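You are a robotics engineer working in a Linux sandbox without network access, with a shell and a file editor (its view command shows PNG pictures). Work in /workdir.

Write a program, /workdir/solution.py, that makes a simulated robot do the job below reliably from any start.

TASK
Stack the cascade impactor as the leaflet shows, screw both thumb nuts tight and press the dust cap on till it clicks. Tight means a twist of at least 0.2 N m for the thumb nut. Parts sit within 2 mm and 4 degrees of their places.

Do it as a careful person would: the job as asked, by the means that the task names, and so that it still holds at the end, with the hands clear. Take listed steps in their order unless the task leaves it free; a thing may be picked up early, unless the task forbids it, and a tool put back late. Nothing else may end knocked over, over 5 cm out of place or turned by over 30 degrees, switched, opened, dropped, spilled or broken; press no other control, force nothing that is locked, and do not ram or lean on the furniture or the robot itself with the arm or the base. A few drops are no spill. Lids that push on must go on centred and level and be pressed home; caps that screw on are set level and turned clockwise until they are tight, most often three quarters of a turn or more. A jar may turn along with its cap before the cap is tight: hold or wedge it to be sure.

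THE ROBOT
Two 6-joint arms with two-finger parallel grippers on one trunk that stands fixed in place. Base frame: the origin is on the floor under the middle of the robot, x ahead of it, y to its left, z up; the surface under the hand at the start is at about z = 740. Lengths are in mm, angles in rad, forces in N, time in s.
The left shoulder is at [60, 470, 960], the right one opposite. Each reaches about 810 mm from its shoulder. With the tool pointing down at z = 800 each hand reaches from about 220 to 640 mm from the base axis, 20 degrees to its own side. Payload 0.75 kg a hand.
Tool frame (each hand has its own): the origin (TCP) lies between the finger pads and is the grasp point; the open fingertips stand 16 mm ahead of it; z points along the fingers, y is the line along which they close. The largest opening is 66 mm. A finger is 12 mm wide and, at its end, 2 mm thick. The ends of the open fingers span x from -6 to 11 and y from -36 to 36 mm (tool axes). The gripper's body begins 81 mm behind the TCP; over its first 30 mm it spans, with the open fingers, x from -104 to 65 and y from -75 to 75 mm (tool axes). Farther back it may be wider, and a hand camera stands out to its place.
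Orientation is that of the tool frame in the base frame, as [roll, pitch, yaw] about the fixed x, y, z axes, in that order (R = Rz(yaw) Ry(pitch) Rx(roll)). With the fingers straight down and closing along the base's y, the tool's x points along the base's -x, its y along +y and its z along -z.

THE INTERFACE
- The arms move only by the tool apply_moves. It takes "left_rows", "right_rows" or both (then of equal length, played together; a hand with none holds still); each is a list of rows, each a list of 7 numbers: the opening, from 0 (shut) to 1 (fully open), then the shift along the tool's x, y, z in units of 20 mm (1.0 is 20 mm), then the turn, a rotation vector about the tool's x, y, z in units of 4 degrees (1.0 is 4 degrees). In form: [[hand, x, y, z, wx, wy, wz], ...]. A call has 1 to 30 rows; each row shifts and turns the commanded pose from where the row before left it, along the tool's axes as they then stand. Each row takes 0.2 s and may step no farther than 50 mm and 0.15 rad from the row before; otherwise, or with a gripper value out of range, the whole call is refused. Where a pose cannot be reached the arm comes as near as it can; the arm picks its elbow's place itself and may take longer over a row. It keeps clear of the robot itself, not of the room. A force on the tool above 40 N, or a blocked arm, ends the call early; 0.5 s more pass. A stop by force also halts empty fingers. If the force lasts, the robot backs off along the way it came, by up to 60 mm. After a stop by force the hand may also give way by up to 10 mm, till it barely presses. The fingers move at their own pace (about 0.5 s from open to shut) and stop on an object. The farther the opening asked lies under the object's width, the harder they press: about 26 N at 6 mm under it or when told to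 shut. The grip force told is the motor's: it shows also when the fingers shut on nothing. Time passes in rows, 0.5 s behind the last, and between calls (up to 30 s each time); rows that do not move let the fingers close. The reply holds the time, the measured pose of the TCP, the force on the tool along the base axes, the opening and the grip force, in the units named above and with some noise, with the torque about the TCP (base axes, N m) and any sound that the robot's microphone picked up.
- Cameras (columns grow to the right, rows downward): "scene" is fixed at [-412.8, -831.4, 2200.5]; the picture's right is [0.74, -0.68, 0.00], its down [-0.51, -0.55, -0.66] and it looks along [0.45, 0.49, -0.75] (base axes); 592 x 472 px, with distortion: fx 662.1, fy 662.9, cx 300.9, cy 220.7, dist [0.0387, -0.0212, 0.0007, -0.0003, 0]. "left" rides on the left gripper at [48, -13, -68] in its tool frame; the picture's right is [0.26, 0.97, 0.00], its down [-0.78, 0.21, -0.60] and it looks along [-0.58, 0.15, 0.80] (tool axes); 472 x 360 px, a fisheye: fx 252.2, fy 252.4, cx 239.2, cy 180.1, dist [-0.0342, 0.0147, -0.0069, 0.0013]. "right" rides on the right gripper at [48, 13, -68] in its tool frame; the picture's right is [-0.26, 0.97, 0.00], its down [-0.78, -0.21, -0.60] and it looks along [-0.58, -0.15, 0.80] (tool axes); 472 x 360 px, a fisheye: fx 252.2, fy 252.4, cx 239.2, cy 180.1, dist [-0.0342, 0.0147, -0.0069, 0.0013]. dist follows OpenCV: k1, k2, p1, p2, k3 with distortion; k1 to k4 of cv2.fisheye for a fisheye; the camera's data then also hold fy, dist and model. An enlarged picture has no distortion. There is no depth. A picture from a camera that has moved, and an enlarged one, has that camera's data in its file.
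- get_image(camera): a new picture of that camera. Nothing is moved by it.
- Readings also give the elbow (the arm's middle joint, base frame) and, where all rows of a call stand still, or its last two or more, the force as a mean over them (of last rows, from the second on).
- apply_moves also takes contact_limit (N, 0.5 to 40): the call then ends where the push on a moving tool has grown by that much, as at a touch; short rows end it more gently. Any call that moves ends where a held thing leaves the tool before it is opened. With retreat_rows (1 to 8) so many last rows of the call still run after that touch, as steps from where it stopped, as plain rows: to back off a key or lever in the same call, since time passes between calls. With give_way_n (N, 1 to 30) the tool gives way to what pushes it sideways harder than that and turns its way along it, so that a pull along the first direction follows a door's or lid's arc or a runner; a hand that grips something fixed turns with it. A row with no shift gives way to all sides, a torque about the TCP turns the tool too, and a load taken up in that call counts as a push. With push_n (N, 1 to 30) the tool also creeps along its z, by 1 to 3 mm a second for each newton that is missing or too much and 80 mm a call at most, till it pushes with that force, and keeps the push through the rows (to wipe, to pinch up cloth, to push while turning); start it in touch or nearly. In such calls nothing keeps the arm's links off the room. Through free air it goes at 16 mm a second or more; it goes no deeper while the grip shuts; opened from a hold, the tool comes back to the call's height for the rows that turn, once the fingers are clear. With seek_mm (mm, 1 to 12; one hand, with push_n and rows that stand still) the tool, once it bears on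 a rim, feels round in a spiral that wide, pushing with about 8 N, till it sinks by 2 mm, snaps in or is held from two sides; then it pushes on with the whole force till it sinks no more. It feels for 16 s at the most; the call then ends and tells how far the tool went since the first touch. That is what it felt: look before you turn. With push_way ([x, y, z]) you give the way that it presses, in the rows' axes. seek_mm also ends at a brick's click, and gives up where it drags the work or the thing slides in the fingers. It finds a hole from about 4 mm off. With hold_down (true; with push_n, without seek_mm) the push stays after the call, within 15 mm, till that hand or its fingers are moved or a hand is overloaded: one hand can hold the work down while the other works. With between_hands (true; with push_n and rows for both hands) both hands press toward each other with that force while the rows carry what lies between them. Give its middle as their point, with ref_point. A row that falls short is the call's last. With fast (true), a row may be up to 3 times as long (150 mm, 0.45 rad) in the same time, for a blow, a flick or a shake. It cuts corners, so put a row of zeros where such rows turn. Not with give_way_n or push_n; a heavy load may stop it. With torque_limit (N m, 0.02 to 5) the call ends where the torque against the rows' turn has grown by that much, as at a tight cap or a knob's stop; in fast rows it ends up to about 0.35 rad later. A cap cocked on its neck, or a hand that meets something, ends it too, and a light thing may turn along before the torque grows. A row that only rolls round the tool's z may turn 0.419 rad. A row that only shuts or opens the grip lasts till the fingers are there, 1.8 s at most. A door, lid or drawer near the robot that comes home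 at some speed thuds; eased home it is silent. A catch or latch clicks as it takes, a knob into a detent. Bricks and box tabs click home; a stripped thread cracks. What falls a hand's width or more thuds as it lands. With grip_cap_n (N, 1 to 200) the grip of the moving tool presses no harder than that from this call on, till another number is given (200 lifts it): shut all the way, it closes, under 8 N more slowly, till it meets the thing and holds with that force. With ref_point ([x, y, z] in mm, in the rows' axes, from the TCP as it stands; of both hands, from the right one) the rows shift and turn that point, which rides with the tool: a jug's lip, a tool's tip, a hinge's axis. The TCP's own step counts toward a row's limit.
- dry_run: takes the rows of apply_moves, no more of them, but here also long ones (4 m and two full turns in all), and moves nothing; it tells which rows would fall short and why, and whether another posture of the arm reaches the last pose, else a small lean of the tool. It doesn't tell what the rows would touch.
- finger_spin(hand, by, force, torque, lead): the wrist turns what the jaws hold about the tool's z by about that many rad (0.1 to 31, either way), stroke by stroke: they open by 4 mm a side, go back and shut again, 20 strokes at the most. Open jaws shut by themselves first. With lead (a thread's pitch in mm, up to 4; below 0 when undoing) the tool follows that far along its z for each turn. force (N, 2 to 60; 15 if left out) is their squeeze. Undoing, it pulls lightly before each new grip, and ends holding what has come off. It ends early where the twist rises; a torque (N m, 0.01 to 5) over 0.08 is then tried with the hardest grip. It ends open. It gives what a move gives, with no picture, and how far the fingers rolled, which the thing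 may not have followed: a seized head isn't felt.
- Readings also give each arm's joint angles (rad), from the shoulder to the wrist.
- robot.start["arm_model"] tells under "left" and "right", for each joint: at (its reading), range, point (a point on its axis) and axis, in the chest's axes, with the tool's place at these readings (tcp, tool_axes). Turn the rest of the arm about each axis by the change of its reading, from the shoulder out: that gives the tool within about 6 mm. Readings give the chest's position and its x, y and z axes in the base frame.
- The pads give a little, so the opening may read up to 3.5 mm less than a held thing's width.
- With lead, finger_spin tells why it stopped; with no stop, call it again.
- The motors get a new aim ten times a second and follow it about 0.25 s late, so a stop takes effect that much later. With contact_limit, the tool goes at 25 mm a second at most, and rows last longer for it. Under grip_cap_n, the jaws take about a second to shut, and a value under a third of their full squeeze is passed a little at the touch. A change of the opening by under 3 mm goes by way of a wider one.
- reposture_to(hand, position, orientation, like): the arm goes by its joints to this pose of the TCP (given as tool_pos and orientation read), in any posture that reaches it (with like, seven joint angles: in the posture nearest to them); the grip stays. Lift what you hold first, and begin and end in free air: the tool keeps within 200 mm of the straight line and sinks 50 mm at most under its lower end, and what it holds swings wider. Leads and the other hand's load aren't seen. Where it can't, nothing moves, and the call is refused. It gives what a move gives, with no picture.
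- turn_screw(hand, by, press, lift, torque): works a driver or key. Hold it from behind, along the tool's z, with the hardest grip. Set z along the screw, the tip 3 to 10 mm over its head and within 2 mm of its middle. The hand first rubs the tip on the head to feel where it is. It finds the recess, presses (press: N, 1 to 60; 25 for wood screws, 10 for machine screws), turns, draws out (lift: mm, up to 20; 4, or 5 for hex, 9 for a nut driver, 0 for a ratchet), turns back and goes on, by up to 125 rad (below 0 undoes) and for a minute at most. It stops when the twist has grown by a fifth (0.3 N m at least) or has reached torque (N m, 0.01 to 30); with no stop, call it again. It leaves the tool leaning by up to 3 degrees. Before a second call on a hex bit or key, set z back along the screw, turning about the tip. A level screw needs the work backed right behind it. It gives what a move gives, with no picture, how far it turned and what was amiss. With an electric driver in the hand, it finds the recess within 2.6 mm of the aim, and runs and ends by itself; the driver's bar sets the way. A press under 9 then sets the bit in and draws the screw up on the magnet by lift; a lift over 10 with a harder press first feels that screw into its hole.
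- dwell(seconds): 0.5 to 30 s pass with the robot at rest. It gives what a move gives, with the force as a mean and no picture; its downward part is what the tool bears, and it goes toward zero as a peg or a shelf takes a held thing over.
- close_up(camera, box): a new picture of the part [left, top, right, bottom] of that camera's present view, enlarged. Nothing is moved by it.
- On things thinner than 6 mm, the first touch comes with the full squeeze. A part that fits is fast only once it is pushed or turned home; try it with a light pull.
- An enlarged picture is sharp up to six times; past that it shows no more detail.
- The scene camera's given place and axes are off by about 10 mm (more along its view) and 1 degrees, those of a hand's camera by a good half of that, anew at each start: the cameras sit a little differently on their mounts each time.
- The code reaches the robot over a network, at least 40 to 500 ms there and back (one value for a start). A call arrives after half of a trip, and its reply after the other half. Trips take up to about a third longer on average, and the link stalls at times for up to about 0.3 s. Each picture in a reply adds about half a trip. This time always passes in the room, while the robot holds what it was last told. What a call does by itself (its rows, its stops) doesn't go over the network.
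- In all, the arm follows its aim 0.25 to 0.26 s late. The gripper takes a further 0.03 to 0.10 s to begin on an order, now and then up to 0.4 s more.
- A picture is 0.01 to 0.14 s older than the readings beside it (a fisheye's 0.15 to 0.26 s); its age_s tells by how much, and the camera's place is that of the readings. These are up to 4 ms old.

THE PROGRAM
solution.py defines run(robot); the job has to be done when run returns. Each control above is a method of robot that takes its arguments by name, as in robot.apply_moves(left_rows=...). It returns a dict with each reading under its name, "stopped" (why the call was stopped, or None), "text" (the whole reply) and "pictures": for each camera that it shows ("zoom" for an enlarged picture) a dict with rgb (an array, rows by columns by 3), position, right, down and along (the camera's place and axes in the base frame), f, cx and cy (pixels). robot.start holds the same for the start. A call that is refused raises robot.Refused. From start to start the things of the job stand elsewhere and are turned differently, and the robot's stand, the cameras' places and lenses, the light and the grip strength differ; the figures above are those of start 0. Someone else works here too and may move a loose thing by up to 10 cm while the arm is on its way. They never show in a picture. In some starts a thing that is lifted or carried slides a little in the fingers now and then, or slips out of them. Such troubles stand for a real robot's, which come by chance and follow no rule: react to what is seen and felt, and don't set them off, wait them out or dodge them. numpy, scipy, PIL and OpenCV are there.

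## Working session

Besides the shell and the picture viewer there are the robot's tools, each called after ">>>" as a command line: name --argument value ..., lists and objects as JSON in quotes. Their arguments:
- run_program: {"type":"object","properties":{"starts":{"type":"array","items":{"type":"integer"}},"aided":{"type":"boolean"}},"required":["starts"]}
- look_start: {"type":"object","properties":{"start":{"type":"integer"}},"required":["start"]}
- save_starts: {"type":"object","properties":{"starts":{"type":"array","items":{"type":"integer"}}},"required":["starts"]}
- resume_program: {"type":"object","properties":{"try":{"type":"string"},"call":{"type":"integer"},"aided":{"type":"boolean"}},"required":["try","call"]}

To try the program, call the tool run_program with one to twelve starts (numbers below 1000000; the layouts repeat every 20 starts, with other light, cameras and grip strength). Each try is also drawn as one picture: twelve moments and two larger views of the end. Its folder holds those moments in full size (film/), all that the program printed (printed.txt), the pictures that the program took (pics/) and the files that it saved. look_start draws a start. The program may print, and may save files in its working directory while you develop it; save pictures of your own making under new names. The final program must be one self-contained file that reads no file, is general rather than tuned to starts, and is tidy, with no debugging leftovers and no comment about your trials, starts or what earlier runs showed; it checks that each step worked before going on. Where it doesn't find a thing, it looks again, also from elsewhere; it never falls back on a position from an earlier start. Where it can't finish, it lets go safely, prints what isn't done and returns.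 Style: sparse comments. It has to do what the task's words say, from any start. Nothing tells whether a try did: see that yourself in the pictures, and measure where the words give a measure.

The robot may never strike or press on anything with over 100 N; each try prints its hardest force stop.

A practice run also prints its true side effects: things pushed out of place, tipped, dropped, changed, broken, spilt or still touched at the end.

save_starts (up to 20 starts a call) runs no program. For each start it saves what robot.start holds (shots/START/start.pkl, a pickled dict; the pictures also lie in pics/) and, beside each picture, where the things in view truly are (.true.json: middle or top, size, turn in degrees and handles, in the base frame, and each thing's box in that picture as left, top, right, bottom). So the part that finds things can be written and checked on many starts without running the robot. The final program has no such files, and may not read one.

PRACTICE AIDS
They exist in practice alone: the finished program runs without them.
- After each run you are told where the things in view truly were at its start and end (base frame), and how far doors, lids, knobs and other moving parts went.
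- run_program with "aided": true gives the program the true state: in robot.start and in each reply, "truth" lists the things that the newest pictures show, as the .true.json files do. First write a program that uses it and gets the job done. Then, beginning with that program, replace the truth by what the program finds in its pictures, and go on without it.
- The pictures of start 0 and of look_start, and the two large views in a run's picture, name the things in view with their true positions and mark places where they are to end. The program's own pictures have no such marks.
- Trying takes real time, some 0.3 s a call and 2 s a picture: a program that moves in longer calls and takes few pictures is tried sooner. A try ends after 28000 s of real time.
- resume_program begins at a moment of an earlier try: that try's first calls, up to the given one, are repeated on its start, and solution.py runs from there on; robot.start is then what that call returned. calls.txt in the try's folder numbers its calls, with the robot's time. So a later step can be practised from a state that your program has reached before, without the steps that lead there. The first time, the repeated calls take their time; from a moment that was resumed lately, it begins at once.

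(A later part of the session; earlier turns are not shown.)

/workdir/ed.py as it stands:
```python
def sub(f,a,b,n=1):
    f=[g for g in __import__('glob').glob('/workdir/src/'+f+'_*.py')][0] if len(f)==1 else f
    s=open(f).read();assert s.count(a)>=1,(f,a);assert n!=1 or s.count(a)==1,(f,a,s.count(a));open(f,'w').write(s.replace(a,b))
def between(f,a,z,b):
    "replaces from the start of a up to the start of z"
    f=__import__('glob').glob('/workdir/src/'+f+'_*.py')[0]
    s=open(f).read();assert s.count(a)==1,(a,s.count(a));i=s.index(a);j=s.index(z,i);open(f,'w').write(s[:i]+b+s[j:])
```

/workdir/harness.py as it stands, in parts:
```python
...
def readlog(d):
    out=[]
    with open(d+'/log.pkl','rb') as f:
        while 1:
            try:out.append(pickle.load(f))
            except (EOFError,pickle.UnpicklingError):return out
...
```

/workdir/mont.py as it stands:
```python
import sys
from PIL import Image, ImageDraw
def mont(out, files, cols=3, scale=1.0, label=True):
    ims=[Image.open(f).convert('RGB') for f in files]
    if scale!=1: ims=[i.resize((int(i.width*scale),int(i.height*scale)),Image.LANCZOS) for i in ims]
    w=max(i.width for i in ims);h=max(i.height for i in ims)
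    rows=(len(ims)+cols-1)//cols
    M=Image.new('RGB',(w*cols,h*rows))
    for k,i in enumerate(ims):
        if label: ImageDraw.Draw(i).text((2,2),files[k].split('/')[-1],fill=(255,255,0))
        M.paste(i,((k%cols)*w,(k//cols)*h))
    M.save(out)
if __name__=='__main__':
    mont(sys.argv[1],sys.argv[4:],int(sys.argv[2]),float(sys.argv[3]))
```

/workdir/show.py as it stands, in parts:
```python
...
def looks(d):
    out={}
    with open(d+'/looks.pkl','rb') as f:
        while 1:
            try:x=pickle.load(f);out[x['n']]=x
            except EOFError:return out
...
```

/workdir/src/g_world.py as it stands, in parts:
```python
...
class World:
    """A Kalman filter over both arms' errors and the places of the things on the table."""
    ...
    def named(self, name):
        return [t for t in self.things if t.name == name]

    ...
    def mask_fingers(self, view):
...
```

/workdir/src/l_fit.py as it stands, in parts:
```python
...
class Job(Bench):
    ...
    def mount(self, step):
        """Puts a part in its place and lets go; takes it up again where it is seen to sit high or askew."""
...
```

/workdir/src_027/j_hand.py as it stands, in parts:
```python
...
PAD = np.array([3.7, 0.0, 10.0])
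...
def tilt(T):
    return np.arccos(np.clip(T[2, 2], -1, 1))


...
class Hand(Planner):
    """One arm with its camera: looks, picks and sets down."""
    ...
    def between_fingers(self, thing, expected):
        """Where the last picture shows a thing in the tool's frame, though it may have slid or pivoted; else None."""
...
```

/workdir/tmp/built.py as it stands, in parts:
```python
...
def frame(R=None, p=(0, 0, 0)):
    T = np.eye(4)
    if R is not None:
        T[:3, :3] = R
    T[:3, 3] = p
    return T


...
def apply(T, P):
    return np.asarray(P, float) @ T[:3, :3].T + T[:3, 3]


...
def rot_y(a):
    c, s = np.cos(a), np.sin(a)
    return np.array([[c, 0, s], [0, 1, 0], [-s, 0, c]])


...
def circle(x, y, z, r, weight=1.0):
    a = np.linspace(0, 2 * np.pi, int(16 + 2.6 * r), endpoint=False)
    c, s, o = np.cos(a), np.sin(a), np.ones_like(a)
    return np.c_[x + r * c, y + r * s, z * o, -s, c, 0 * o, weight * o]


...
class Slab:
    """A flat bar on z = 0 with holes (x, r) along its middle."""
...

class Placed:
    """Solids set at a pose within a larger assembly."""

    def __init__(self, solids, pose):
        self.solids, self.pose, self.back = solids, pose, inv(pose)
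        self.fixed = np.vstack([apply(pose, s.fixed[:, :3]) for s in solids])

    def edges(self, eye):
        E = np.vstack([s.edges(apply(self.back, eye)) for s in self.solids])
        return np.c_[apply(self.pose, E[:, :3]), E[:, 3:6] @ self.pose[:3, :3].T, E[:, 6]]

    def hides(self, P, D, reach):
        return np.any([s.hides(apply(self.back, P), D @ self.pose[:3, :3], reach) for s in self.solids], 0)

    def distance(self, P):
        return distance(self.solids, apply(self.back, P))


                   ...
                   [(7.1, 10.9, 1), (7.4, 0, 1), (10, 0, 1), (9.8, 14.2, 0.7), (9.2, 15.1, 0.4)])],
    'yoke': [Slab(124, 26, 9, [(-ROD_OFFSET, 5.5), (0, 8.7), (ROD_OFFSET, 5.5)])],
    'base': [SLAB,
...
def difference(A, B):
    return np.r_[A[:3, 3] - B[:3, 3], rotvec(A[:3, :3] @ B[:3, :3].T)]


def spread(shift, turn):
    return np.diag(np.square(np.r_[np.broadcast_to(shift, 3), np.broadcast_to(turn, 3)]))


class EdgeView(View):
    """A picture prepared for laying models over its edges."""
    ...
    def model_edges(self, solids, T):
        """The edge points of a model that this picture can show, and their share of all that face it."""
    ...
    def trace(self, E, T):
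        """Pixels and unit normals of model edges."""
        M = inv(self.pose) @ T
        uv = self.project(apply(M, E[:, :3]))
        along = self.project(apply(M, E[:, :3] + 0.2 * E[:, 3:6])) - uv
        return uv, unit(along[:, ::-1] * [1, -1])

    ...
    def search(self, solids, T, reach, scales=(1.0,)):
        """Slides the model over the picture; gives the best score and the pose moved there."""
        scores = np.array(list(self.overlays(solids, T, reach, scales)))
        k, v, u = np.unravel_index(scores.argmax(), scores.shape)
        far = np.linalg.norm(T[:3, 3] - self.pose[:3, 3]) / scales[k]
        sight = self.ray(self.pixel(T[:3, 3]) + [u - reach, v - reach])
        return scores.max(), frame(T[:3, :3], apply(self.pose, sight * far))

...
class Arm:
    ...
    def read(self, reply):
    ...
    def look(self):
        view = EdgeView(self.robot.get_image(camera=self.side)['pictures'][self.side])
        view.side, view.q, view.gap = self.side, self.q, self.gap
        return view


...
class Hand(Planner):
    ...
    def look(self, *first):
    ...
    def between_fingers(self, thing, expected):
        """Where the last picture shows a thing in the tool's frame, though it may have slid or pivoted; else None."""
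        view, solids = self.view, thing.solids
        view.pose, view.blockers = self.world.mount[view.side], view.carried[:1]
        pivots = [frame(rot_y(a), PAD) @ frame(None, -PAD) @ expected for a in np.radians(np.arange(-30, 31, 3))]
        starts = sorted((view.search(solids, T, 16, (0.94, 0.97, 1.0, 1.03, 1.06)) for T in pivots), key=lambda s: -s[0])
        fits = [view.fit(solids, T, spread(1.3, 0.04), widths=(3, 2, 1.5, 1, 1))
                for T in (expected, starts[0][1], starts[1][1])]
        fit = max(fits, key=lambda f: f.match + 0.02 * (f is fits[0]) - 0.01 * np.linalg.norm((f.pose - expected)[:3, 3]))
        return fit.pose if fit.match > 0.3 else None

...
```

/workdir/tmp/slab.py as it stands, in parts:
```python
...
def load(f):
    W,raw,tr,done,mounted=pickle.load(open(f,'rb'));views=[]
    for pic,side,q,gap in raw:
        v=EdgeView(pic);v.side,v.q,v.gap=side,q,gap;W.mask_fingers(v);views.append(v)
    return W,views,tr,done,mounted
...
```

View /workdir/tmp/a.png

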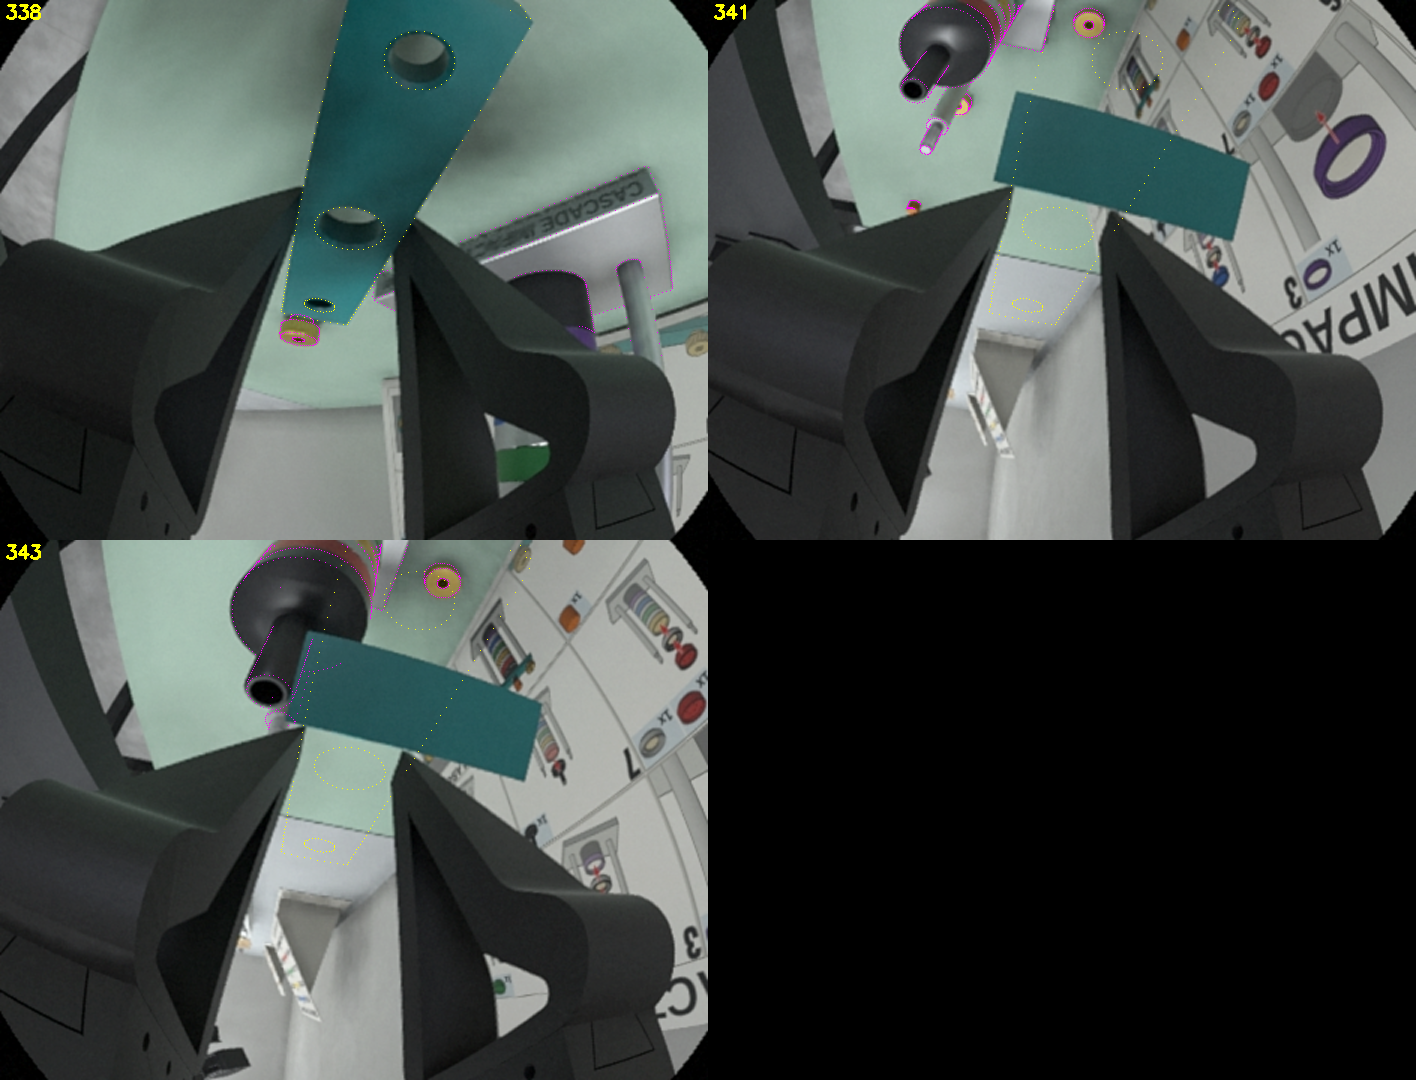

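```bash
cd /workdir && export OMP_NUM_THREADS=1 && python - <<'E'
import glob,re,numpy as np
for d in sorted(glob.glob('runs/02[457]*')):
    if 'start1'in d and len(d.split('start')[-1])==4:continue
    for l in open(d+'/out.txt'):
        w=l.split()
        if len(w)<2:continue
        if w[1]=='==':name=w[3];n0=int(w[0])
        if w[1]=='load':
            a=re.findall(r'\[(.*?)\]',l)
            try:m=eval(a[0]);v=np.array(a[1].split(),float)
            except:continue
            if abs(v[4])>9 or np.linalg.norm(v[:3])>5 or max(m)<.42:print(d[5:],w[0],int(w[0])-n0,name,m,v)
E
```

```text
024_start10 101 18 stage (0.3, 0.54, 0.56) [ 4.6  1.5  3.   0.4  2.6 -0.6]
024_start11 405 10 nut (0.4, 0.54, 0.56) [ 1.1  1.9 -6.4  0.5 -6.6  0. ]
024_start11 424 29 nut (0.18, 0.66, 0.65) [ 2.9  1.3  8.4 -0.2  6.3  0. ]
024_start14 101 12 plate (0.38, 0.41, 0.4) [ 0.1 -0.8  0.6  0.5  0.2 -0.8]
024_start14 638 259 nut (0.04, 0.15, 0.17) [ 7.6  4.8 -0.8 -0.1 15.3  0. ]
024_start14 675 296 nut (0.08, 0.13, 0.15) [ 0.9 -0.9  0.2 -0.5 -0.7  0.2]
024_start14 712 333 nut (0.11, 0.31, 0.31) [  6.4   7.2 -11.    0.   17.7  -0. ]
024_start14 754 375 nut (0.15, 0.26, 0.27) [-0.9  0.6 -0.5  0.4  0.5 -0.2]
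024_start14 791 412 nut (0.15, 0.27, 0.2) [-0.8  0.4 -0.5  0.4  0.4 -0.1]
024_start14 828 449 nut (0.22, 0.26, 0.28) [-1.   0.1 -0.4 -0.   0.8  0. ]
024_start18 623 263 nut (0.12, 0.72, 0.69) [-0.8  6.5  0.2  0.1  1.1 -0. ]
024_start19 564 226 nut (0.18, 0.71, 0.77) [ 0.9  0.3  6.1  0.1 -4.7 -0. ]
024_start3 805 257 nut (0.12, 0.87, 0.84) [ 0.6 -0.   8.1  0.3  0.4 -0.1]
024_start7 557 232 nut (0.17, 0.82, 0.82) [ 1.2  0.   6.7  0.3 -4.6 -0. ]
024_start7 615 290 nut (0.17, 0.81, 0.73) [ 0.5 -0.   7.  -0.2 -4.5  0. ]
025_start16 162 12 stage (0.23, 0.28, 0.34) [ -0.7  -6.2  -4.7   0.1 -24.1   0. ]
025_start16 208 9 stage (0.46, 0.7, 0.74) [ 4.  -1.  -3.1  4.1 12.9  1.8]
025_start23 206 29 plate (0.28, 0.46, 0.55) [ 3.   0.9  5.8  0.1  2.7 -0.2]
025_start32 61 9 plate (0.18, 0.39, 0.43) [ 5.6 -4.6  8.1 -0.1  4.8  0.1]
025_start32 63 11 plate (0.42, 0.61, 0.74) [ 2.4  5.  -1.3 -0.8 -3.1  1.5]
025_start37 626 26 nut (0.22, 0.79, 0.76) [-2.1  0.2 -5.  -0.1  2.2  0. ]
027_start40 469 26 bar (0.67, 0.25, 0.76) [ 0.1  0.5 -7.8 -1.3 26.9  0.4]
027_start40 474 31 bar (0.49, 0.63, 0.83) [  0.5  -0.3  10.4   2.7 -26.7  -1.8]
027_start40 728 233 nut (0.2, 0.8, 0.8) [ 0.3 -0.3  5.7 -0.2 -2.1 -0. ]
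027_start41 791 210 nut (0.63, 0.85, 0.85) [ 0.6  0.4  5.7 -0.3  0.8  0. ]
027_start42 224 23 plate (0.27, 0.41, 0.38) [ 1.8  0.5  2.3 -0.4  1.6  0.5]
027_start42 545 171 nut (0.3, 0.77, 0.82) [ 0.3 -0.1  6.   0.1 -2.1  0. ]
027_start42 793 196 nut (0.24, 0.75, 0.71) [ 1.  -0.3  5.6  0.4 -2.9 -0.1]
027_start44 592 206 nut (0.26, 0.83, 0.83) [ 2.9  1.   4.4 -0.4  2.4  0.2]
027_start44 894 164 nut (0.28, 0.8, 0.81) [ 0.4 -0.   6.   0.1 -4.6 -0. ]
027_start45 682 306 nut (0.3, 0.71, 0.65) [ 2.5  0.5  4.8 -1.1 -3.6  0.3]
027_start45 935 209 nut (0.28, 0.79, 0.78) [ 3.7  0.7  3.9 -0.6  1.8  0.3]
027_start46 658 180 nut (0.21, 0.81, 0.82) [ 3.3 -0.4  4.9  0.1  4.  -0. ]
027_start46 1011 294 nut (0.22, 0.77, 0.78) [ 3.3  0.2  3.8  0.2  1.3 -0.1]
027_start46 1113 396 nut (0.24, 0.81, 0.81) [ 0.2  5.1 -0.8  0.5  1.5 -0.3]
027_start47 454 152 nut (0.22, 0.84, 0.85) [ 1.8 -0.6  5.7 -0.9  2.8  0. ]
027_start50 622 192 nut (0.22, 0.8, 0.82) [ 1.9 -0.1  4.9 -0.5  1.4  0.2]
027_start53 341 14 bar (0.13, 0.21, 0.24) [ -2.   -4.9   4.3   0.9 -13.4   1.3]
027_start53 343 16 bar (0.06, 0.24, 0.23) [-3.7 -4.4 -3.3  0.9 -8.6  1.6]
027_start55 501 179 nut (0.22, 0.79, 0.79) [ 2.5  0.1  5.9 -0.5  2.   0.2]
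027_start55 730 161 nut (0.26, 0.7, 0.78) [ 1.  -0.2  5.6 -0.1 -1.1  0. ]
027_start58 366 35 bar (0.36, 0.18, 0.3) [ 0.4 -0.3 -0.7  0.8 -0.1 -1.3]
027_start58 596 228 nut (0.24, 0.72, 0.7) [ 3.7  0.3  4.3 -1.6  1.3  0.9]
027_start58 906 229 nut (0.3, 0.73, 0.81) [ 3.9  0.3  3.5  0.2  1.9 -0.1]
027_start59 620 261 nut (0.3, 0.71, 0.73) [ 1.1  0.3  7.2 -0.3  2.2  0.1]
```

```bash
cd /workdir && export OMP_NUM_THREADS=1 && awk '$1>=455&&$1<=495' runs/027_start40/out.txt | grep -vE " (look|sight) " | cut -c1-170; echo;  awk '$1>=340&&$1<=372' runs/027_start58/out.txt | grep -vE " (look) " | cut -c1-170; cat > tmp/lg.py <<'E'
import sys;sys.path[:0]=['/workdir']
from harness import *
d,a,b,nm=sys.argv[1:5]
for x in readlog('runs/'+d)[int(a):int(b)]:
    r=x['r'];print(x['n'],x['name'][:5],r.get('time_s'),[(t['centre'],t['tilt']) for t in r.get('truth',[]) if any(k in t['name'] for k in nm.split(','))])
E
python tmp/lg.py 027_start40 462 476 yoke,cone; python tmp/lg.py 027_start58 350 368 yoke,cone; python show.py 027_start40 469 474; cp tmp/a.png tmp/b.png; python show.py 027_start58 366; python mont.py tmp/c.png 1 1 tmp/b.png tmp/a.png
```

```text
456 load [0.82, 0.82, 0.59] [ 0.  -0.  -0.1 -0.2  0.1  0. ] 25.5
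460 above [-0.4  0.3 34.3  2.7  4.  -0.7] [ 2.9 -0.6  0.1]
461 down [ 0.7  0.  22.7  2.7  0.2  0.5] [ 3.4 -2.1 -0.1]
464 above [-0.5  0.2 22.3  0.4  4.2 -2.1] [ 2.8 -2.4 -0.5]
465 down [-0.   0.3  9.9  2.2  3.2 -3.5] [ 3.7 -2.3  0.1]
469 load [0.67, 0.25, 0.76] [ 0.1  0.5 -7.8 -1.3 26.9  0.4] 30.2
469 seat [-4.7 -0.3  8.5] [ -0.3 -26.1]
472 load [0.66, 0.42, 0.59] [-0.1  0.2  0.  -1.4 -0.1  1.8] 25.2
474 load [0.49, 0.63, 0.83] [  0.5  -0.3  10.4   2.7 -26.7  -1.8] 25.2
476 load [0.81, 0.81, 0.65] [ 0.  -0.  -0.1 -0.4  0.1  0.2] 25.2
483 above [-0.4  0.8 33.9  4.8  1.   1.3] [ 0.   0.5 -1.5]
484 down [-0.5 -0.9 22.9  0.9 -1.3 -5.6] [ 3.3 -2.   0.1]
487 above [ 0.  -0.2 21.9  0.7  1.2  0.5] [-0.6 -0.2 -1.1]
488 down [-0.5  0.3 10.7  3.6  7.2  4.1] [ 1.4 -0.8 -0.8]
492 load [0.7, 0.81, 0.48] [-1.  -0.  -0.3 -0.5  0.1  0.3] 30.2
492 seat [ 0.1 -0.5 -0. ] [-0.5 -0.2]
495 == thumb nut right [8.2 0.5 5.5] [318.7  32.4  45.    0.    4.3]

341 load [0.74, 0.4, 0.79] [-0.2  0.1 -0.2 -0.2 -0.3  0.4] 25.4
344 load [0.78, 0.78, 0.33] [ 0.  -0.   0.   0.2  0.  -0.2] 25.4
346 load [0.8, 0.8, 0.31] [-0.  -0.  -0.   0.1 -0.  -0.1] 25.4
347 sight 0.79 173 [ 0.5 -0.9 -0.1  0.   0.   0. ]
347 sight 0.67 142 [ 0.3 -0.9 -0.1  0.  -0.1  0. ]
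347 sight 0.68 178 [-0.   0.4  0.3  0.   0.  -3.1]
347 sight 0.29 47 [-0.1  0.3  0.4 -0.  -0.  -3.3]
354 above [-0.5 -0.  34.   1.4  2.4 -4.6] [ 4.1 -1.9 -0.3]
355 down [ 0.5  0.6 19.3  1.2  5.  -2.7] [ 4.  -1.4  0.9]
361 above [ 0.1 -0.2 23.7 -3.4 -2.4 -1.4] [-0.1  0.1 -1. ]
362 down [ 0.3  0.9 11.9 -2.6  3.7 -1.9] [-5.3  3.9 -2. ]
366 load [0.36, 0.18, 0.3] [ 0.4 -0.3 -0.7  0.8 -0.1 -1.3] 30.2
366 seat [-1.3  0.   1.5] [1.4 0.3]
368 == thumb nut left [4.7 0.7 3.3] [279.  -58.   35.    0.    0.7]
462 apply 950.2 [([441.0, 63.0, 913.0], 0), ([440.0, 63.0, 934.0], 0)]
463 apply 951.8 [([440.0, 64.0, 913.0], 0), ([440.0, 64.0, 936.0], 0)]
464 apply 953.4 [([440.0, 64.0, 913.0], 0), ([440.0, 63.0, 936.0], 0)]
465 apply 956.0 [([440.0, 64.0, 913.0], 0), ([440.0, 63.0, 923.0], 0)]
466 apply 958.1 [([440.0, 64.0, 913.0], 0), ([440.0, 64.0, 914.0], 0)]
467 apply 959.7 [([440.0, 64.0, 913.0], 0), ([440.0, 63.0, 913.0], 0)]
468 apply 960.9 [([440.0, 64.0, 913.0], 0), ([440.0, 63.0, 913.0], 0)]
469 get_i None [([440.0, 64.0, 913.0], 0), ([440.0, 63.0, 913.0], 0)]
470 apply 962.6 [([440.0, 63.0, 913.0], 0), ([441.0, 63.0, 913.0], 0)]
471 apply 967.0 [([441.0, 63.0, 913.0], 0), ([442.0, 63.0, 956.0], 0)]
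472 get_i None [([441.0, 63.0, 913.0], 0), ([442.0, 63.0, 956.0], 0)]
473 apply 972.1 [([441.0, 63.0, 913.0], 0), ([464.0, 111.0, 945.0], 27)]
474 get_i None [([441.0, 63.0, 913.0], 0), ([464.0, 111.0, 945.0], 27)]
475 apply 977.3 [([441.0, 63.0, 913.0], 0), ([465.0, 65.0, 958.0], 1)]
350 apply 750.0 [([518.0, 0.0, 913.0], 0), ([518.0, -1.0, 947.0], 0)]
351 apply 751.7 [([518.0, 0.0, 913.0], 0), ([518.0, -1.0, 943.0], 0)]
352 apply 753.6 [([518.0, 0.0, 913.0], 0), ([518.0, -1.0, 946.0], 0)]
353 apply 755.3 [([518.0, 0.0, 913.0], 0), ([518.0, -2.0, 947.0], 0)]
354 apply 757.0 [([518.0, 0.0, 913.0], 0), ([518.0, -1.0, 947.0], 0)]
355 apply 759.8 [([518.0, 0.0, 913.0], 0), ([519.0, 0.0, 932.0], 0)]
356 apply 761.5 [([518.0, 0.0, 913.0], 0), ([518.0, 0.0, 932.0], 0)]
357 apply 763.3 [([518.0, 0.0, 913.0], 0), ([518.0, 0.0, 930.0], 0)]
358 apply 765.3 [([518.0, 0.0, 913.0], 0), ([519.0, 0.0, 938.0], 0)]
359 apply 767.0 [([518.0, 0.0, 913.0], 0), ([519.0, 0.0, 940.0], 0)]
360 apply 768.8 [([518.0, 0.0, 913.0], 0), ([519.0, -1.0, 940.0], 1)]
361 apply 770.7 [([518.0, 0.0, 913.0], 0), ([518.0, 0.0, 937.0], 0)]
362 apply 773.7 [([518.0, 0.0, 913.0], 0), ([518.0, 1.0, 925.0], 3)]
363 apply 776.0 [([518.0, 0.0, 913.0], 0), ([518.0, 0.0, 914.0], 1)]
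364 apply 777.6 [([518.0, 0.0, 913.0], 0), ([518.0, 0.0, 913.0], 0)]
365 apply 778.8 [([518.0, 0.0, 913.0], 0), ([518.0, 0.0, 913.0], 0)]
366 get_i None [([518.0, 0.0, 913.0], 0), ([518.0, 0.0, 913.0], 0)]
367 apply 782.3 [([518.0, 0.0, 913.0], 0), ([518.0, 0.0, 913.0], 0)]
```

View /workdir/tmp/c.png

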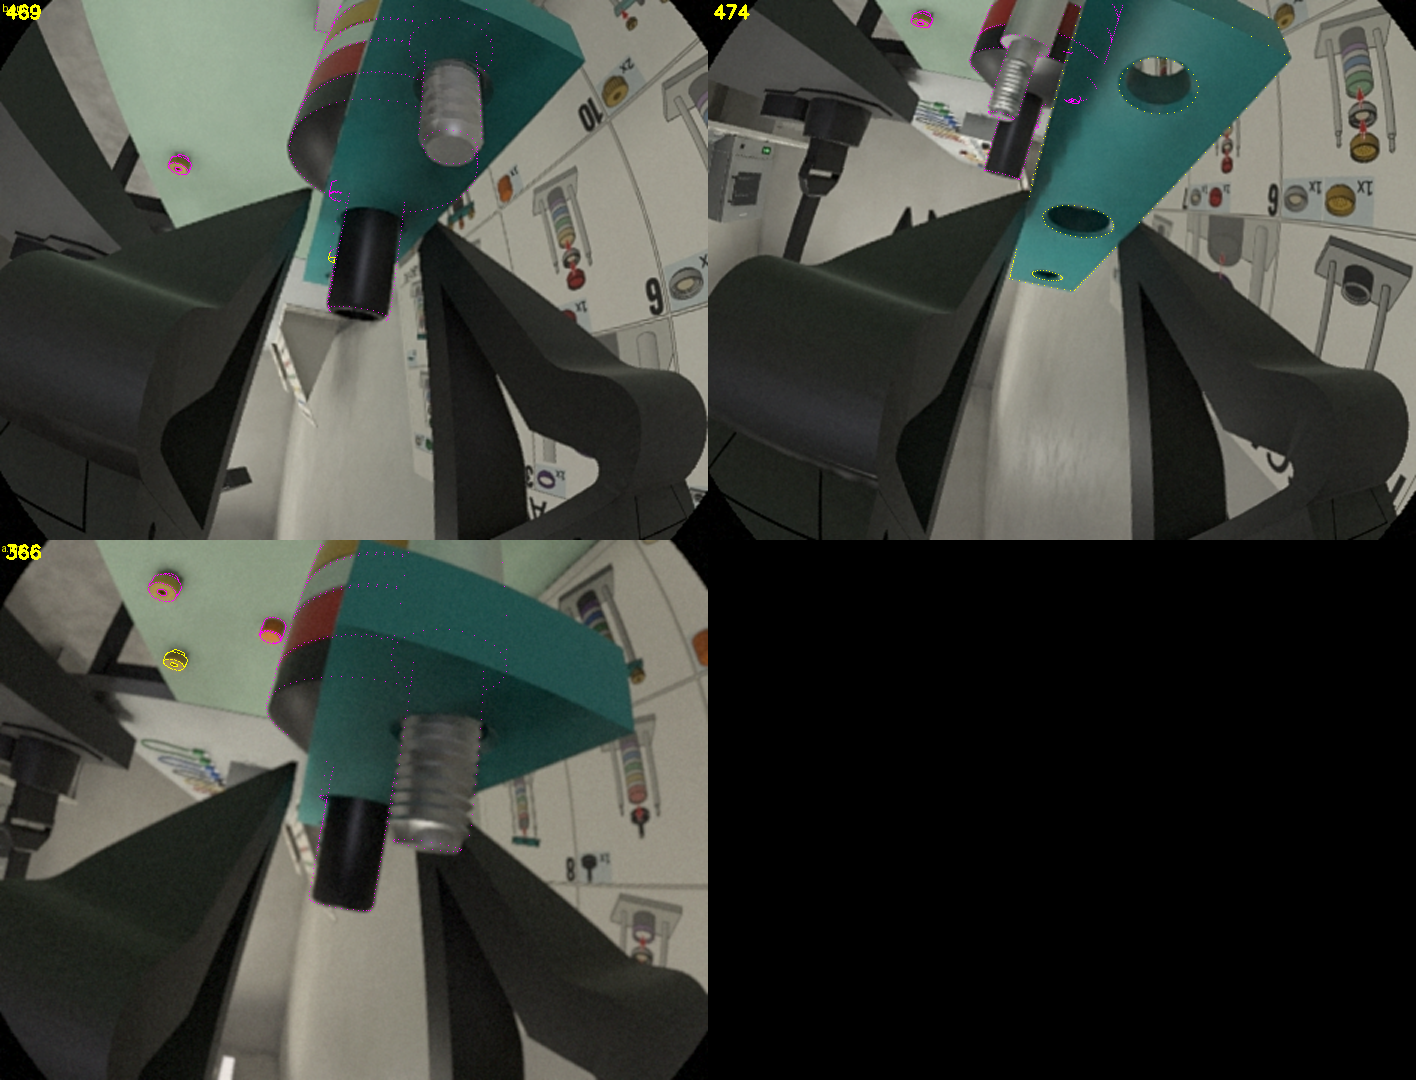

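```bash
cd /workdir && export OMP_NUM_THREADS=1 && cat > tmp/yk.py <<'E'
# all pictures with a held (or just released) part: tmp/held9.pkl
import sys,glob,pickle,re;sys.path[:0]=['/workdir/src','/workdir']
from l_fit import *
from harness import *
out=[]
for d in sorted(glob.glob('runs/02[45789]*')+glob.glob('runs/03*')):
    if len(d.split('start')[-1])==4:continue
    L=readlog(d);K=[]
    with open(d+'/looks.pkl','rb') as f:
        while 1:
            try:K.append(pickle.load(f))
            except EOFError:break
    seats={int(l.split()[0]) for l in open(d+'/out.txt') if ' seat ' in l}
    for a,k in zip(K,K[1:]):
        seat=k['n'] in seats and a['load']
        if not(k['load'] or seat):continue
        name,grip=a['load'] if a['load'] and (seat or a['n']>k['n']-12) else k['load']
        x=L[k['n']]
        if x['name']!='get_image':continue
        tool=k['pose']@inv(k['mount']);c=apply(tool@grip,(0,0,KINDS[name].height/2))
        t=min([t for t in x['r'].get('truth',[]) if t['name'].split()[-1]==name.split()[-1]],key=lambda t:np.linalg.norm(c-t['centre']),default=None)
        if t is None or np.linalg.norm(c-t['centre'])>20:continue
        out.append(dict(id=f"{d[6:8]}_{d.split('start')[-1]}:{k['n']}",name=name,grip=grip,side=k['side'],gap=k['gap'],mount=k['mount'],tool=tool,pic=x['r']['pictures'][k['side']],centre=np.array(t['centre']),tilt=t['tilt'],seat=bool(seat),after=k['load'][1] if k['load'] else None))
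pickle.dump([o for o in out if 'yoke' in o['name']],open('tmp/yoke9.pkl','wb'));pickle.dump([o for o in out if 'yoke' not in o['name']],open('tmp/held9.pkl','wb'))
import collections;print(collections.Counter((o['name'],o['seat']) for o in out))
E
python tmp/yk.py
cat > tmp/yk2.py <<'E'
import sys,pickle,time;sys.path[:0]=['/workdir/src','/workdir']
import j_hand
from l_fit import *
M=[];j_hand.note=lambda *a,**k:M.append(a[1])
def setup(o):
    v=EdgeView(o['pic']);v.side,v.gap=o['side'],o['gap'];W=World();W.mount[v.side]=o['mount'];W.mask_fingers(v)
    h=Hand.__new__(Hand);h.view,h.world=v,W;h.arm=type('A',(),dict(gap=0,pose=o['tool']));return h,W.named(o['name'])[0]
def test(D,piv=0,sh=0,seed=0):
    g=np.random.default_rng(seed);bad=[];ms=[];t0=time.time();E=[]
    for o in D:
        h,t=setup(o);e=frame(rot_y(np.radians(piv)*g.uniform(-1,1)),PAD+g.uniform(-1,1,3)*[sh,0,sh])@frame(None,-PAD)@o['grip']
        T=h.between_fingers(t,e);ms.append(max(M[-1]))
        if T is None:bad.append(o['id']+' None');continue
        T=o['tool']@T;dc=apply(T,(0,0,t.kind.height/2))-o['centre'];dt=abs(np.degrees(tilt(T))-o['tilt']);E.append([*abs(dc),dt])
        if np.linalg.norm(dc)>4 or dt>3:bad.append(f"{o['id']}{'s'*o['seat']} {o['name'][-4:]} {np.linalg.norm(dc):.0f}mm {dt:.0f}d {ms[-1]}")
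    print(piv,sh,'bad',len(bad),'of',len(D),'match',np.percentile(ms,[0,10,50]).round(2),'err',np.percentile(E,90,axis=0).round(1),'%.2fs'%((time.time()-t0)/len(D)),bad[:14],flush=True)
if __name__=='__main__':
    D=pickle.load(open('tmp/yoke9.pkl','rb'));test(D);test(D[::2],25,5);test(D[::2],50,6)
E
python tmp/yk2.py
```

```text
Counter({('collection plate', False): 427, ('thumb nut', False): 197, ('collection plate', True): 131, ('yoke bar', False): 123, ('blue stage', False): 118, ('filter holder', False): 114, ('green stage', False): 108, ('inlet cone', False): 107, ('yellow stage', False): 105, ('red stage', False): 100, ('dust cap', False): 84, ('thumb nut', True): 59, ('filter holder', True): 33, ('blue stage', True): 32, ('green stage', True): 32, ('yellow stage', True): 32, ('red stage', True): 32, ('inlet cone', True): 32, ('yoke bar', True): 32, ('dust cap', True): 28})
0 0 bad 82 of 155 match [0.24 0.67 0.81] err [5.8 3.7 1.2 0.9] 0.15s ['24_10:359  bar 4mm 1d 0.83', '24_10:361  bar 6mm 1d 0.84', '24_10:363  bar 6mm 1d 0.84', '24_10:375s  bar 6mm 0d 0.69', '24_11:332  bar 5mm 0d 0.82', '24_11:335  bar 5mm 1d 0.75', '24_11:337  bar 5mm 0d 0.75', '24_11:349s  bar 6mm 0d 0.65', '24_13:269  bar 4mm 0d 0.85', '24_13:272  bar 5mm 1d 0.84', '24_13:274  bar 5mm 0d 0.84', '24_13:287s  bar 5mm 0d 0.69', '24_14:360  bar 7mm 1d 0.89', '24_14:362  bar 6mm 1d 0.81']
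25 5 bad 44 of 78 match [0.29 0.64 0.82] err [5.7 3.9 1.3 2.1] 0.14s ['24_10:359  bar 4mm 1d 0.82', '24_10:363  bar 6mm 1d 0.84', '24_11:332  bar 5mm 1d 0.82', '24_11:337  bar 5mm 0d 0.74', '24_13:269  bar 4mm 1d 0.84', '24_13:274  bar 5mm 0d 0.83', '24_14:360  bar 7mm 1d 0.89', '24_14:364  bar 6mm 1d 0.82', '24_19:320  bar 6mm 0d 0.84', '24_19:325  bar 8mm 1d 0.81', '24_3:345  bar 4mm 1d 0.93', '24_3:349  bar 6mm 0d 0.94', '24_5:288  bar 10mm 6d 0.63', '24_5:293  bar 4mm 0d 0.8']
50 6 bad 57 of 78 match [0.23 0.36 0.79] err [ 6.   5.8  6.7 14.9] 0.14s ['24_10:359  bar 4mm 1d 0.81', '24_10:363  bar 6mm 1d 0.85', '24_11:332  bar 5mm 1d 0.81', '24_11:337  bar 9mm 4d 0.41', '24_13:269  bar 5mm 6d 0.47', '24_13:274  bar 9mm 48d 0.33', '24_14:360  bar 7mm 1d 0.89', '24_14:364  bar 6mm 1d 0.81', '24_15:327  bar 3mm 6d 0.37', '24_18:314  bar 7mm 15d 0.33', '24_18:330  bar 9mm 37d 0.37', '24_19:320  bar 6mm 0d 0.83', '24_19:325  bar 9mm 0d 0.8', '24_3:345  bar 4mm 1d 0.93']
```

```bash
cd /workdir && export OMP_NUM_THREADS=1 && python - <<'E'
s=open('tmp/yk2.py').read()
s=s.replace("T=o['tool']@T;dc=apply(T,(0,0,t.kind.height/2))-o['centre'];","ref=o['tool']@(o['grip'] if o['after'] is None else o['after']);T=o['tool']@T;dc=apply(T,(0,0,t.kind.height/2))-o['centre'];dc[:2]=(T-ref)[:2,3]*(o['tilt']<20 and o['id']!='27_40:472');")
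s=s.replace("np.linalg.norm(dc)>4","np.linalg.norm(dc)>3")
open('tmp/yk2.py','w').write(s)
E
cat > tmp/yk3.py <<'E'
from yk2 import *
D=pickle.load(open('tmp/yoke9.pkl','rb'))
import cv2;ims=[]
for o in D:
    if o['id'] not in('27_40:469','27_53:341','27_58:366'):continue
    h,t=setup(o);view=h.view;solids=t.solids;expected=o['grip']
    view.pose, view.blockers = o['mount'], view.carried[:1]
    pivots = [frame(rot_y(a), PAD) @ frame(None, -PAD) @ expected for a in np.radians(np.arange(-60, 61, 3))]
    starts = sorted((view.search(solids, T, 16, (0.94, 0.97, 1.0, 1.03, 1.06)) for T in pivots), key=lambda s: -s[0])
    for s,T in [(0,expected)]+starts[:3]:
        f=view.fit(solids, T, spread(1.3, 0.04), widths=(3, 2, 1.5, 1, 1));print(o['id'],round(s,2),round(f.match,2),f.points,round(f.shown,2),(difference(f.pose,expected)*[1,1,1,57,57,57]).round(1))
        im=view.rgb.copy()
        for u in view.trace(view.model_edges(solids,f.pose)[0],f.pose)[0]:cv2.circle(im,tuple(np.round(u).astype(int)),1,(255,255,0),-1)
        ims.append(im)
cv2.imwrite('tmp/a.png',cv2.resize(np.vstack([np.hstack(ims[k:k+4]) for k in (0,4,8)])[...,::-1],None,fx=.75,fy=.75,interpolation=cv2.INTER_AREA))
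E
python tmp/yk3.py; python tmp/yk2.py | cut -c1-400
```

```text
27_40:469 0 0.67 263 0.94 [ 1.   0.6  1.9 -0.6  0.   0.3]
27_40:469 0.61 0.25 171 0.95 [-2.7  8.3 -1.7 -1.9 29.8 -0.5]
27_40:469 0.6 0.76 128 1.0 [ 0.1  0.5 -7.8 -1.3 26.7  0.4]
27_40:469 0.52 0.64 186 1.0 [-2.6  0.6 -3.5 -1.3 31.   0.4]
27_53:341 0 0.13 202 0.87 [ 0.8  0.3 -0.9 -0.4 -0.  -0.3]
27_53:341 0.56 0.62 113 0.86 [ 5.8 -0.4 -9.8  0.8 41.   0.1]
27_53:341 0.35 0.25 121 0.91 [ 1.3 -0.8 -3.1  1.  44.7  0. ]
27_53:341 0.28 0.21 172 0.75 [ -2.7  -4.8  -5.1   0.6 -29.    2.3]
27_58:366 0 0.36 283 1.0 [ 0.4 -0.3 -0.7  0.8 -0.1 -1.3]
27_58:366 0.63 0.18 45 1.0 [-6.5 -2.8  0.4 -0.4 11.9  0.4]
27_58:366 0.62 0.3 104 0.8 [-4.8 -3.6 -2.3  0.6 15.3  0.9]
27_58:366 0.48 0.15 112 0.85 [-4.4 -2.8 -1.7 -0.  18.1  0.5]
0 0 bad 6 of 155 match [0.24 0.67 0.81] err [0.3 0.4 1.2 0.9] 0.14s ['24_7:291  bar 1mm 3d 0.89', '24_7:293  bar 1mm 3d 0.84', '27_40:469s  bar 10mm 27d 0.76', '27_40:472  bar 8mm 35d 0.56', '27_53:341 None', '27_53:343 None']
25 5 bad 7 of 78 match [0.29 0.64 0.82] err [0.4 0.6 1.3 2.1] 0.14s ['24_18:301  bar 3mm 2d 0.63', '24_5:288  bar 5mm 6d 0.63', '27_40:472  bar 10mm 29d 0.34', '27_45:359  bar 7mm 19d 0.79', '27_53:343 None', '27_58:344  bar 3mm 10d 0.47', '27_58:366s  bar 2mm 20d 0.5']
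50 6 bad 32 of 78 match [0.23 0.36 0.79] err [ 1.   4.3  6.7 14.9] 0.14s ['24_11:337  bar 6mm 4d 0.41', '24_13:269  bar 5mm 6d 0.47', '24_13:274  bar 11mm 48d 0.33', '24_15:327  bar 3mm 6d 0.37', '24_18:314  bar 6mm 15d 0.33', '24_18:330  bar 10mm 37d 0.37', '24_3:349  bar 9mm 10d 0.48', '24_5:288 None', '24_5:293  bar 6mm 6d 0.39', '24_7:312  bar 7mm 13d 0.45', '25_11:399  bar 11mm 13d 0.39', '25
```

View /workdir/tmp/a.png

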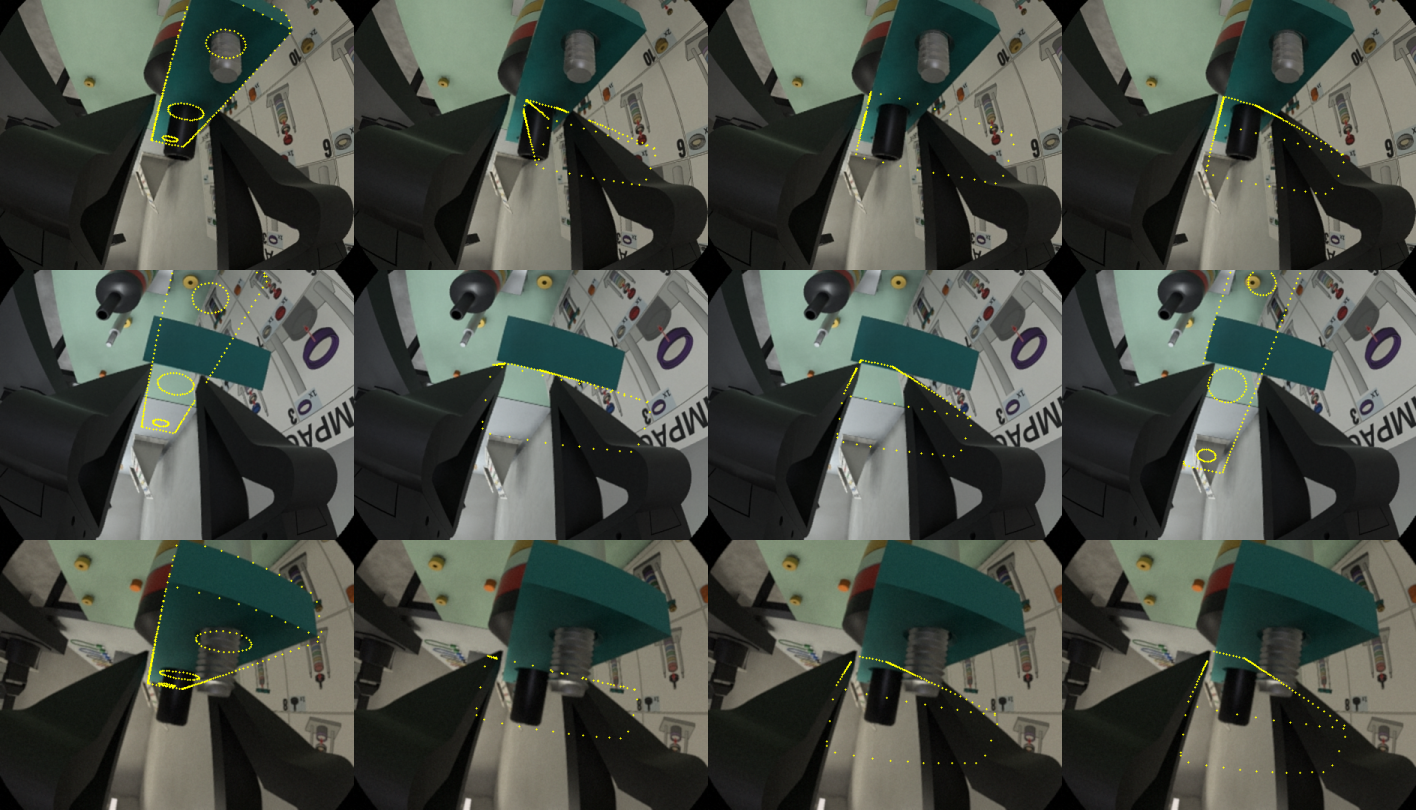

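```bash
cd /workdir && export OMP_NUM_THREADS=1 && python - <<'E'
from ed import *
sub('d','''class Placed:
''','''class Bar(Slab):
    """A slab that may be seen end-on from close by, so its edges count by how long they look."""

    def edges(self, eye):
        sight = self.fixed[:, :3] - eye
        length = np.linalg.norm(np.cross(sight, self.fixed[:, 3:6]), axis=1) / (sight * sight).sum(1)
        return np.c_[self.fixed[:, :6], self.fixed[:, 6] * length * np.linalg.norm(eye)]


class Placed:
''')
sub('d',"'yoke': [Slab(","'yoke': [Bar(")
sub('j',"np.arange(-30, 31, 3))]","np.arange(-60, 61, 3))]")
E
python tmp/yk3.py; python tmp/yk2.py | cut -c1-600; grep -h "== yoke" runs/02[457]*/out.txt | sed 's/.*\] \[//' | awk '{print $3}' | sort -n | uniq -c | tr '\n' ' '
```

```text
27_40:469 0 0.69 263 0.87 [ 1.   0.6  1.8 -0.6  0.1  0.2]
27_40:469 0.52 0.7 264 0.88 [ 1.   0.6  2.1 -0.  -0.1  0.1]
27_40:469 0.38 0.5 265 0.88 [-1.2  0.5  0.1 -0.1 -3.3  0.3]
27_40:469 0.34 0.49 265 0.89 [-2.7  0.7 -0.6 -1.2 -5.7  1.2]
27_53:341 0 0.13 200 0.81 [ 0.6  0.6 -0.5 -0.4  0.3 -0.8]
27_53:341 0.28 0.15 222 0.99 [ 0.4  0.2  0.9 -0.3 33.  -0.5]
27_53:341 0.27 0.09 272 0.98 [ 8.6  4.7  4.4 -0.6 35.8  0.7]
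27_53:341 0.26 0.22 176 0.77 [ -2.9  -4.3  -4.1   0.5 -27.8   0.7]
27_58:366 0 0.31 234 0.99 [ 1.1 -0.1 -0.5 -0.3  0.8 -0.3]
27_58:366 0.38 0.21 221 0.96 [ 1.9 -2.   1.   0.5 -0.6  0.2]
27_58:366 0.35 0.19 166 0.68 [ 0.5  5.9 -5.2 -0.5 41.7 -0.3]
27_58:366 0.32 0.18 173 0.76 [-0.8  6.  -2.5 -0.3 39.   0.1]
0 0 bad 6 of 155 match [0.11 0.69 0.81] err [0.2 0.4 1.2 0.9] 0.22s ['24_7:291  bar 1mm 5d 0.87', '24_7:293  bar 1mm 4d 0.84', '27_40:472  bar 8mm 28d 0.48', '27_41:355  bar 1mm 3d 0.86', '27_53:341 None', '27_53:343 None']
25 5 bad 10 of 78 match [0.2  0.5  0.81] err [0.6 0.9 1.3 2.3] 0.21s ['24_18:296  bar 4mm 3d 0.55', '24_18:301  bar 5mm 2d 0.48', '24_18:330  bar 7mm 64d 0.37', '24_5:293  bar 3mm 2d 0.46', '27_40:472 None', '27_41:355  bar 1mm 3d 0.84', '27_42:333  bar 5mm 2d 0.5', '27_53:343  bar 13mm 0d 0.43', '27_58:344  bar 7mm 18d 0.39', '27_58:366 None']
50 6 bad 10 of 78 match [0.25 0.54 0.82] err [0.5 0.9 1.3 1.8] 0.24s ['24_18:301  bar 5mm 2d 0.49', '24_18:343  bar 7mm 0d 0.47', '27_40:472 None', '27_41:355  bar 1mm 3d 0.85', '27_42:333  bar 5mm 2d 0.5', '27_44:372  bar 3mm 1d 0.61', '27_46:460  bar 4mm 2d 0.63', '27_53:343  bar 6mm 4d 0.31', '27_58:344  bar 9mm 0d 0.47', '27_58:366 None']
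      1 -30.       1 -10.      11 0.       1 10.       4 12.      15 24.       6 35.       4 45. 
```

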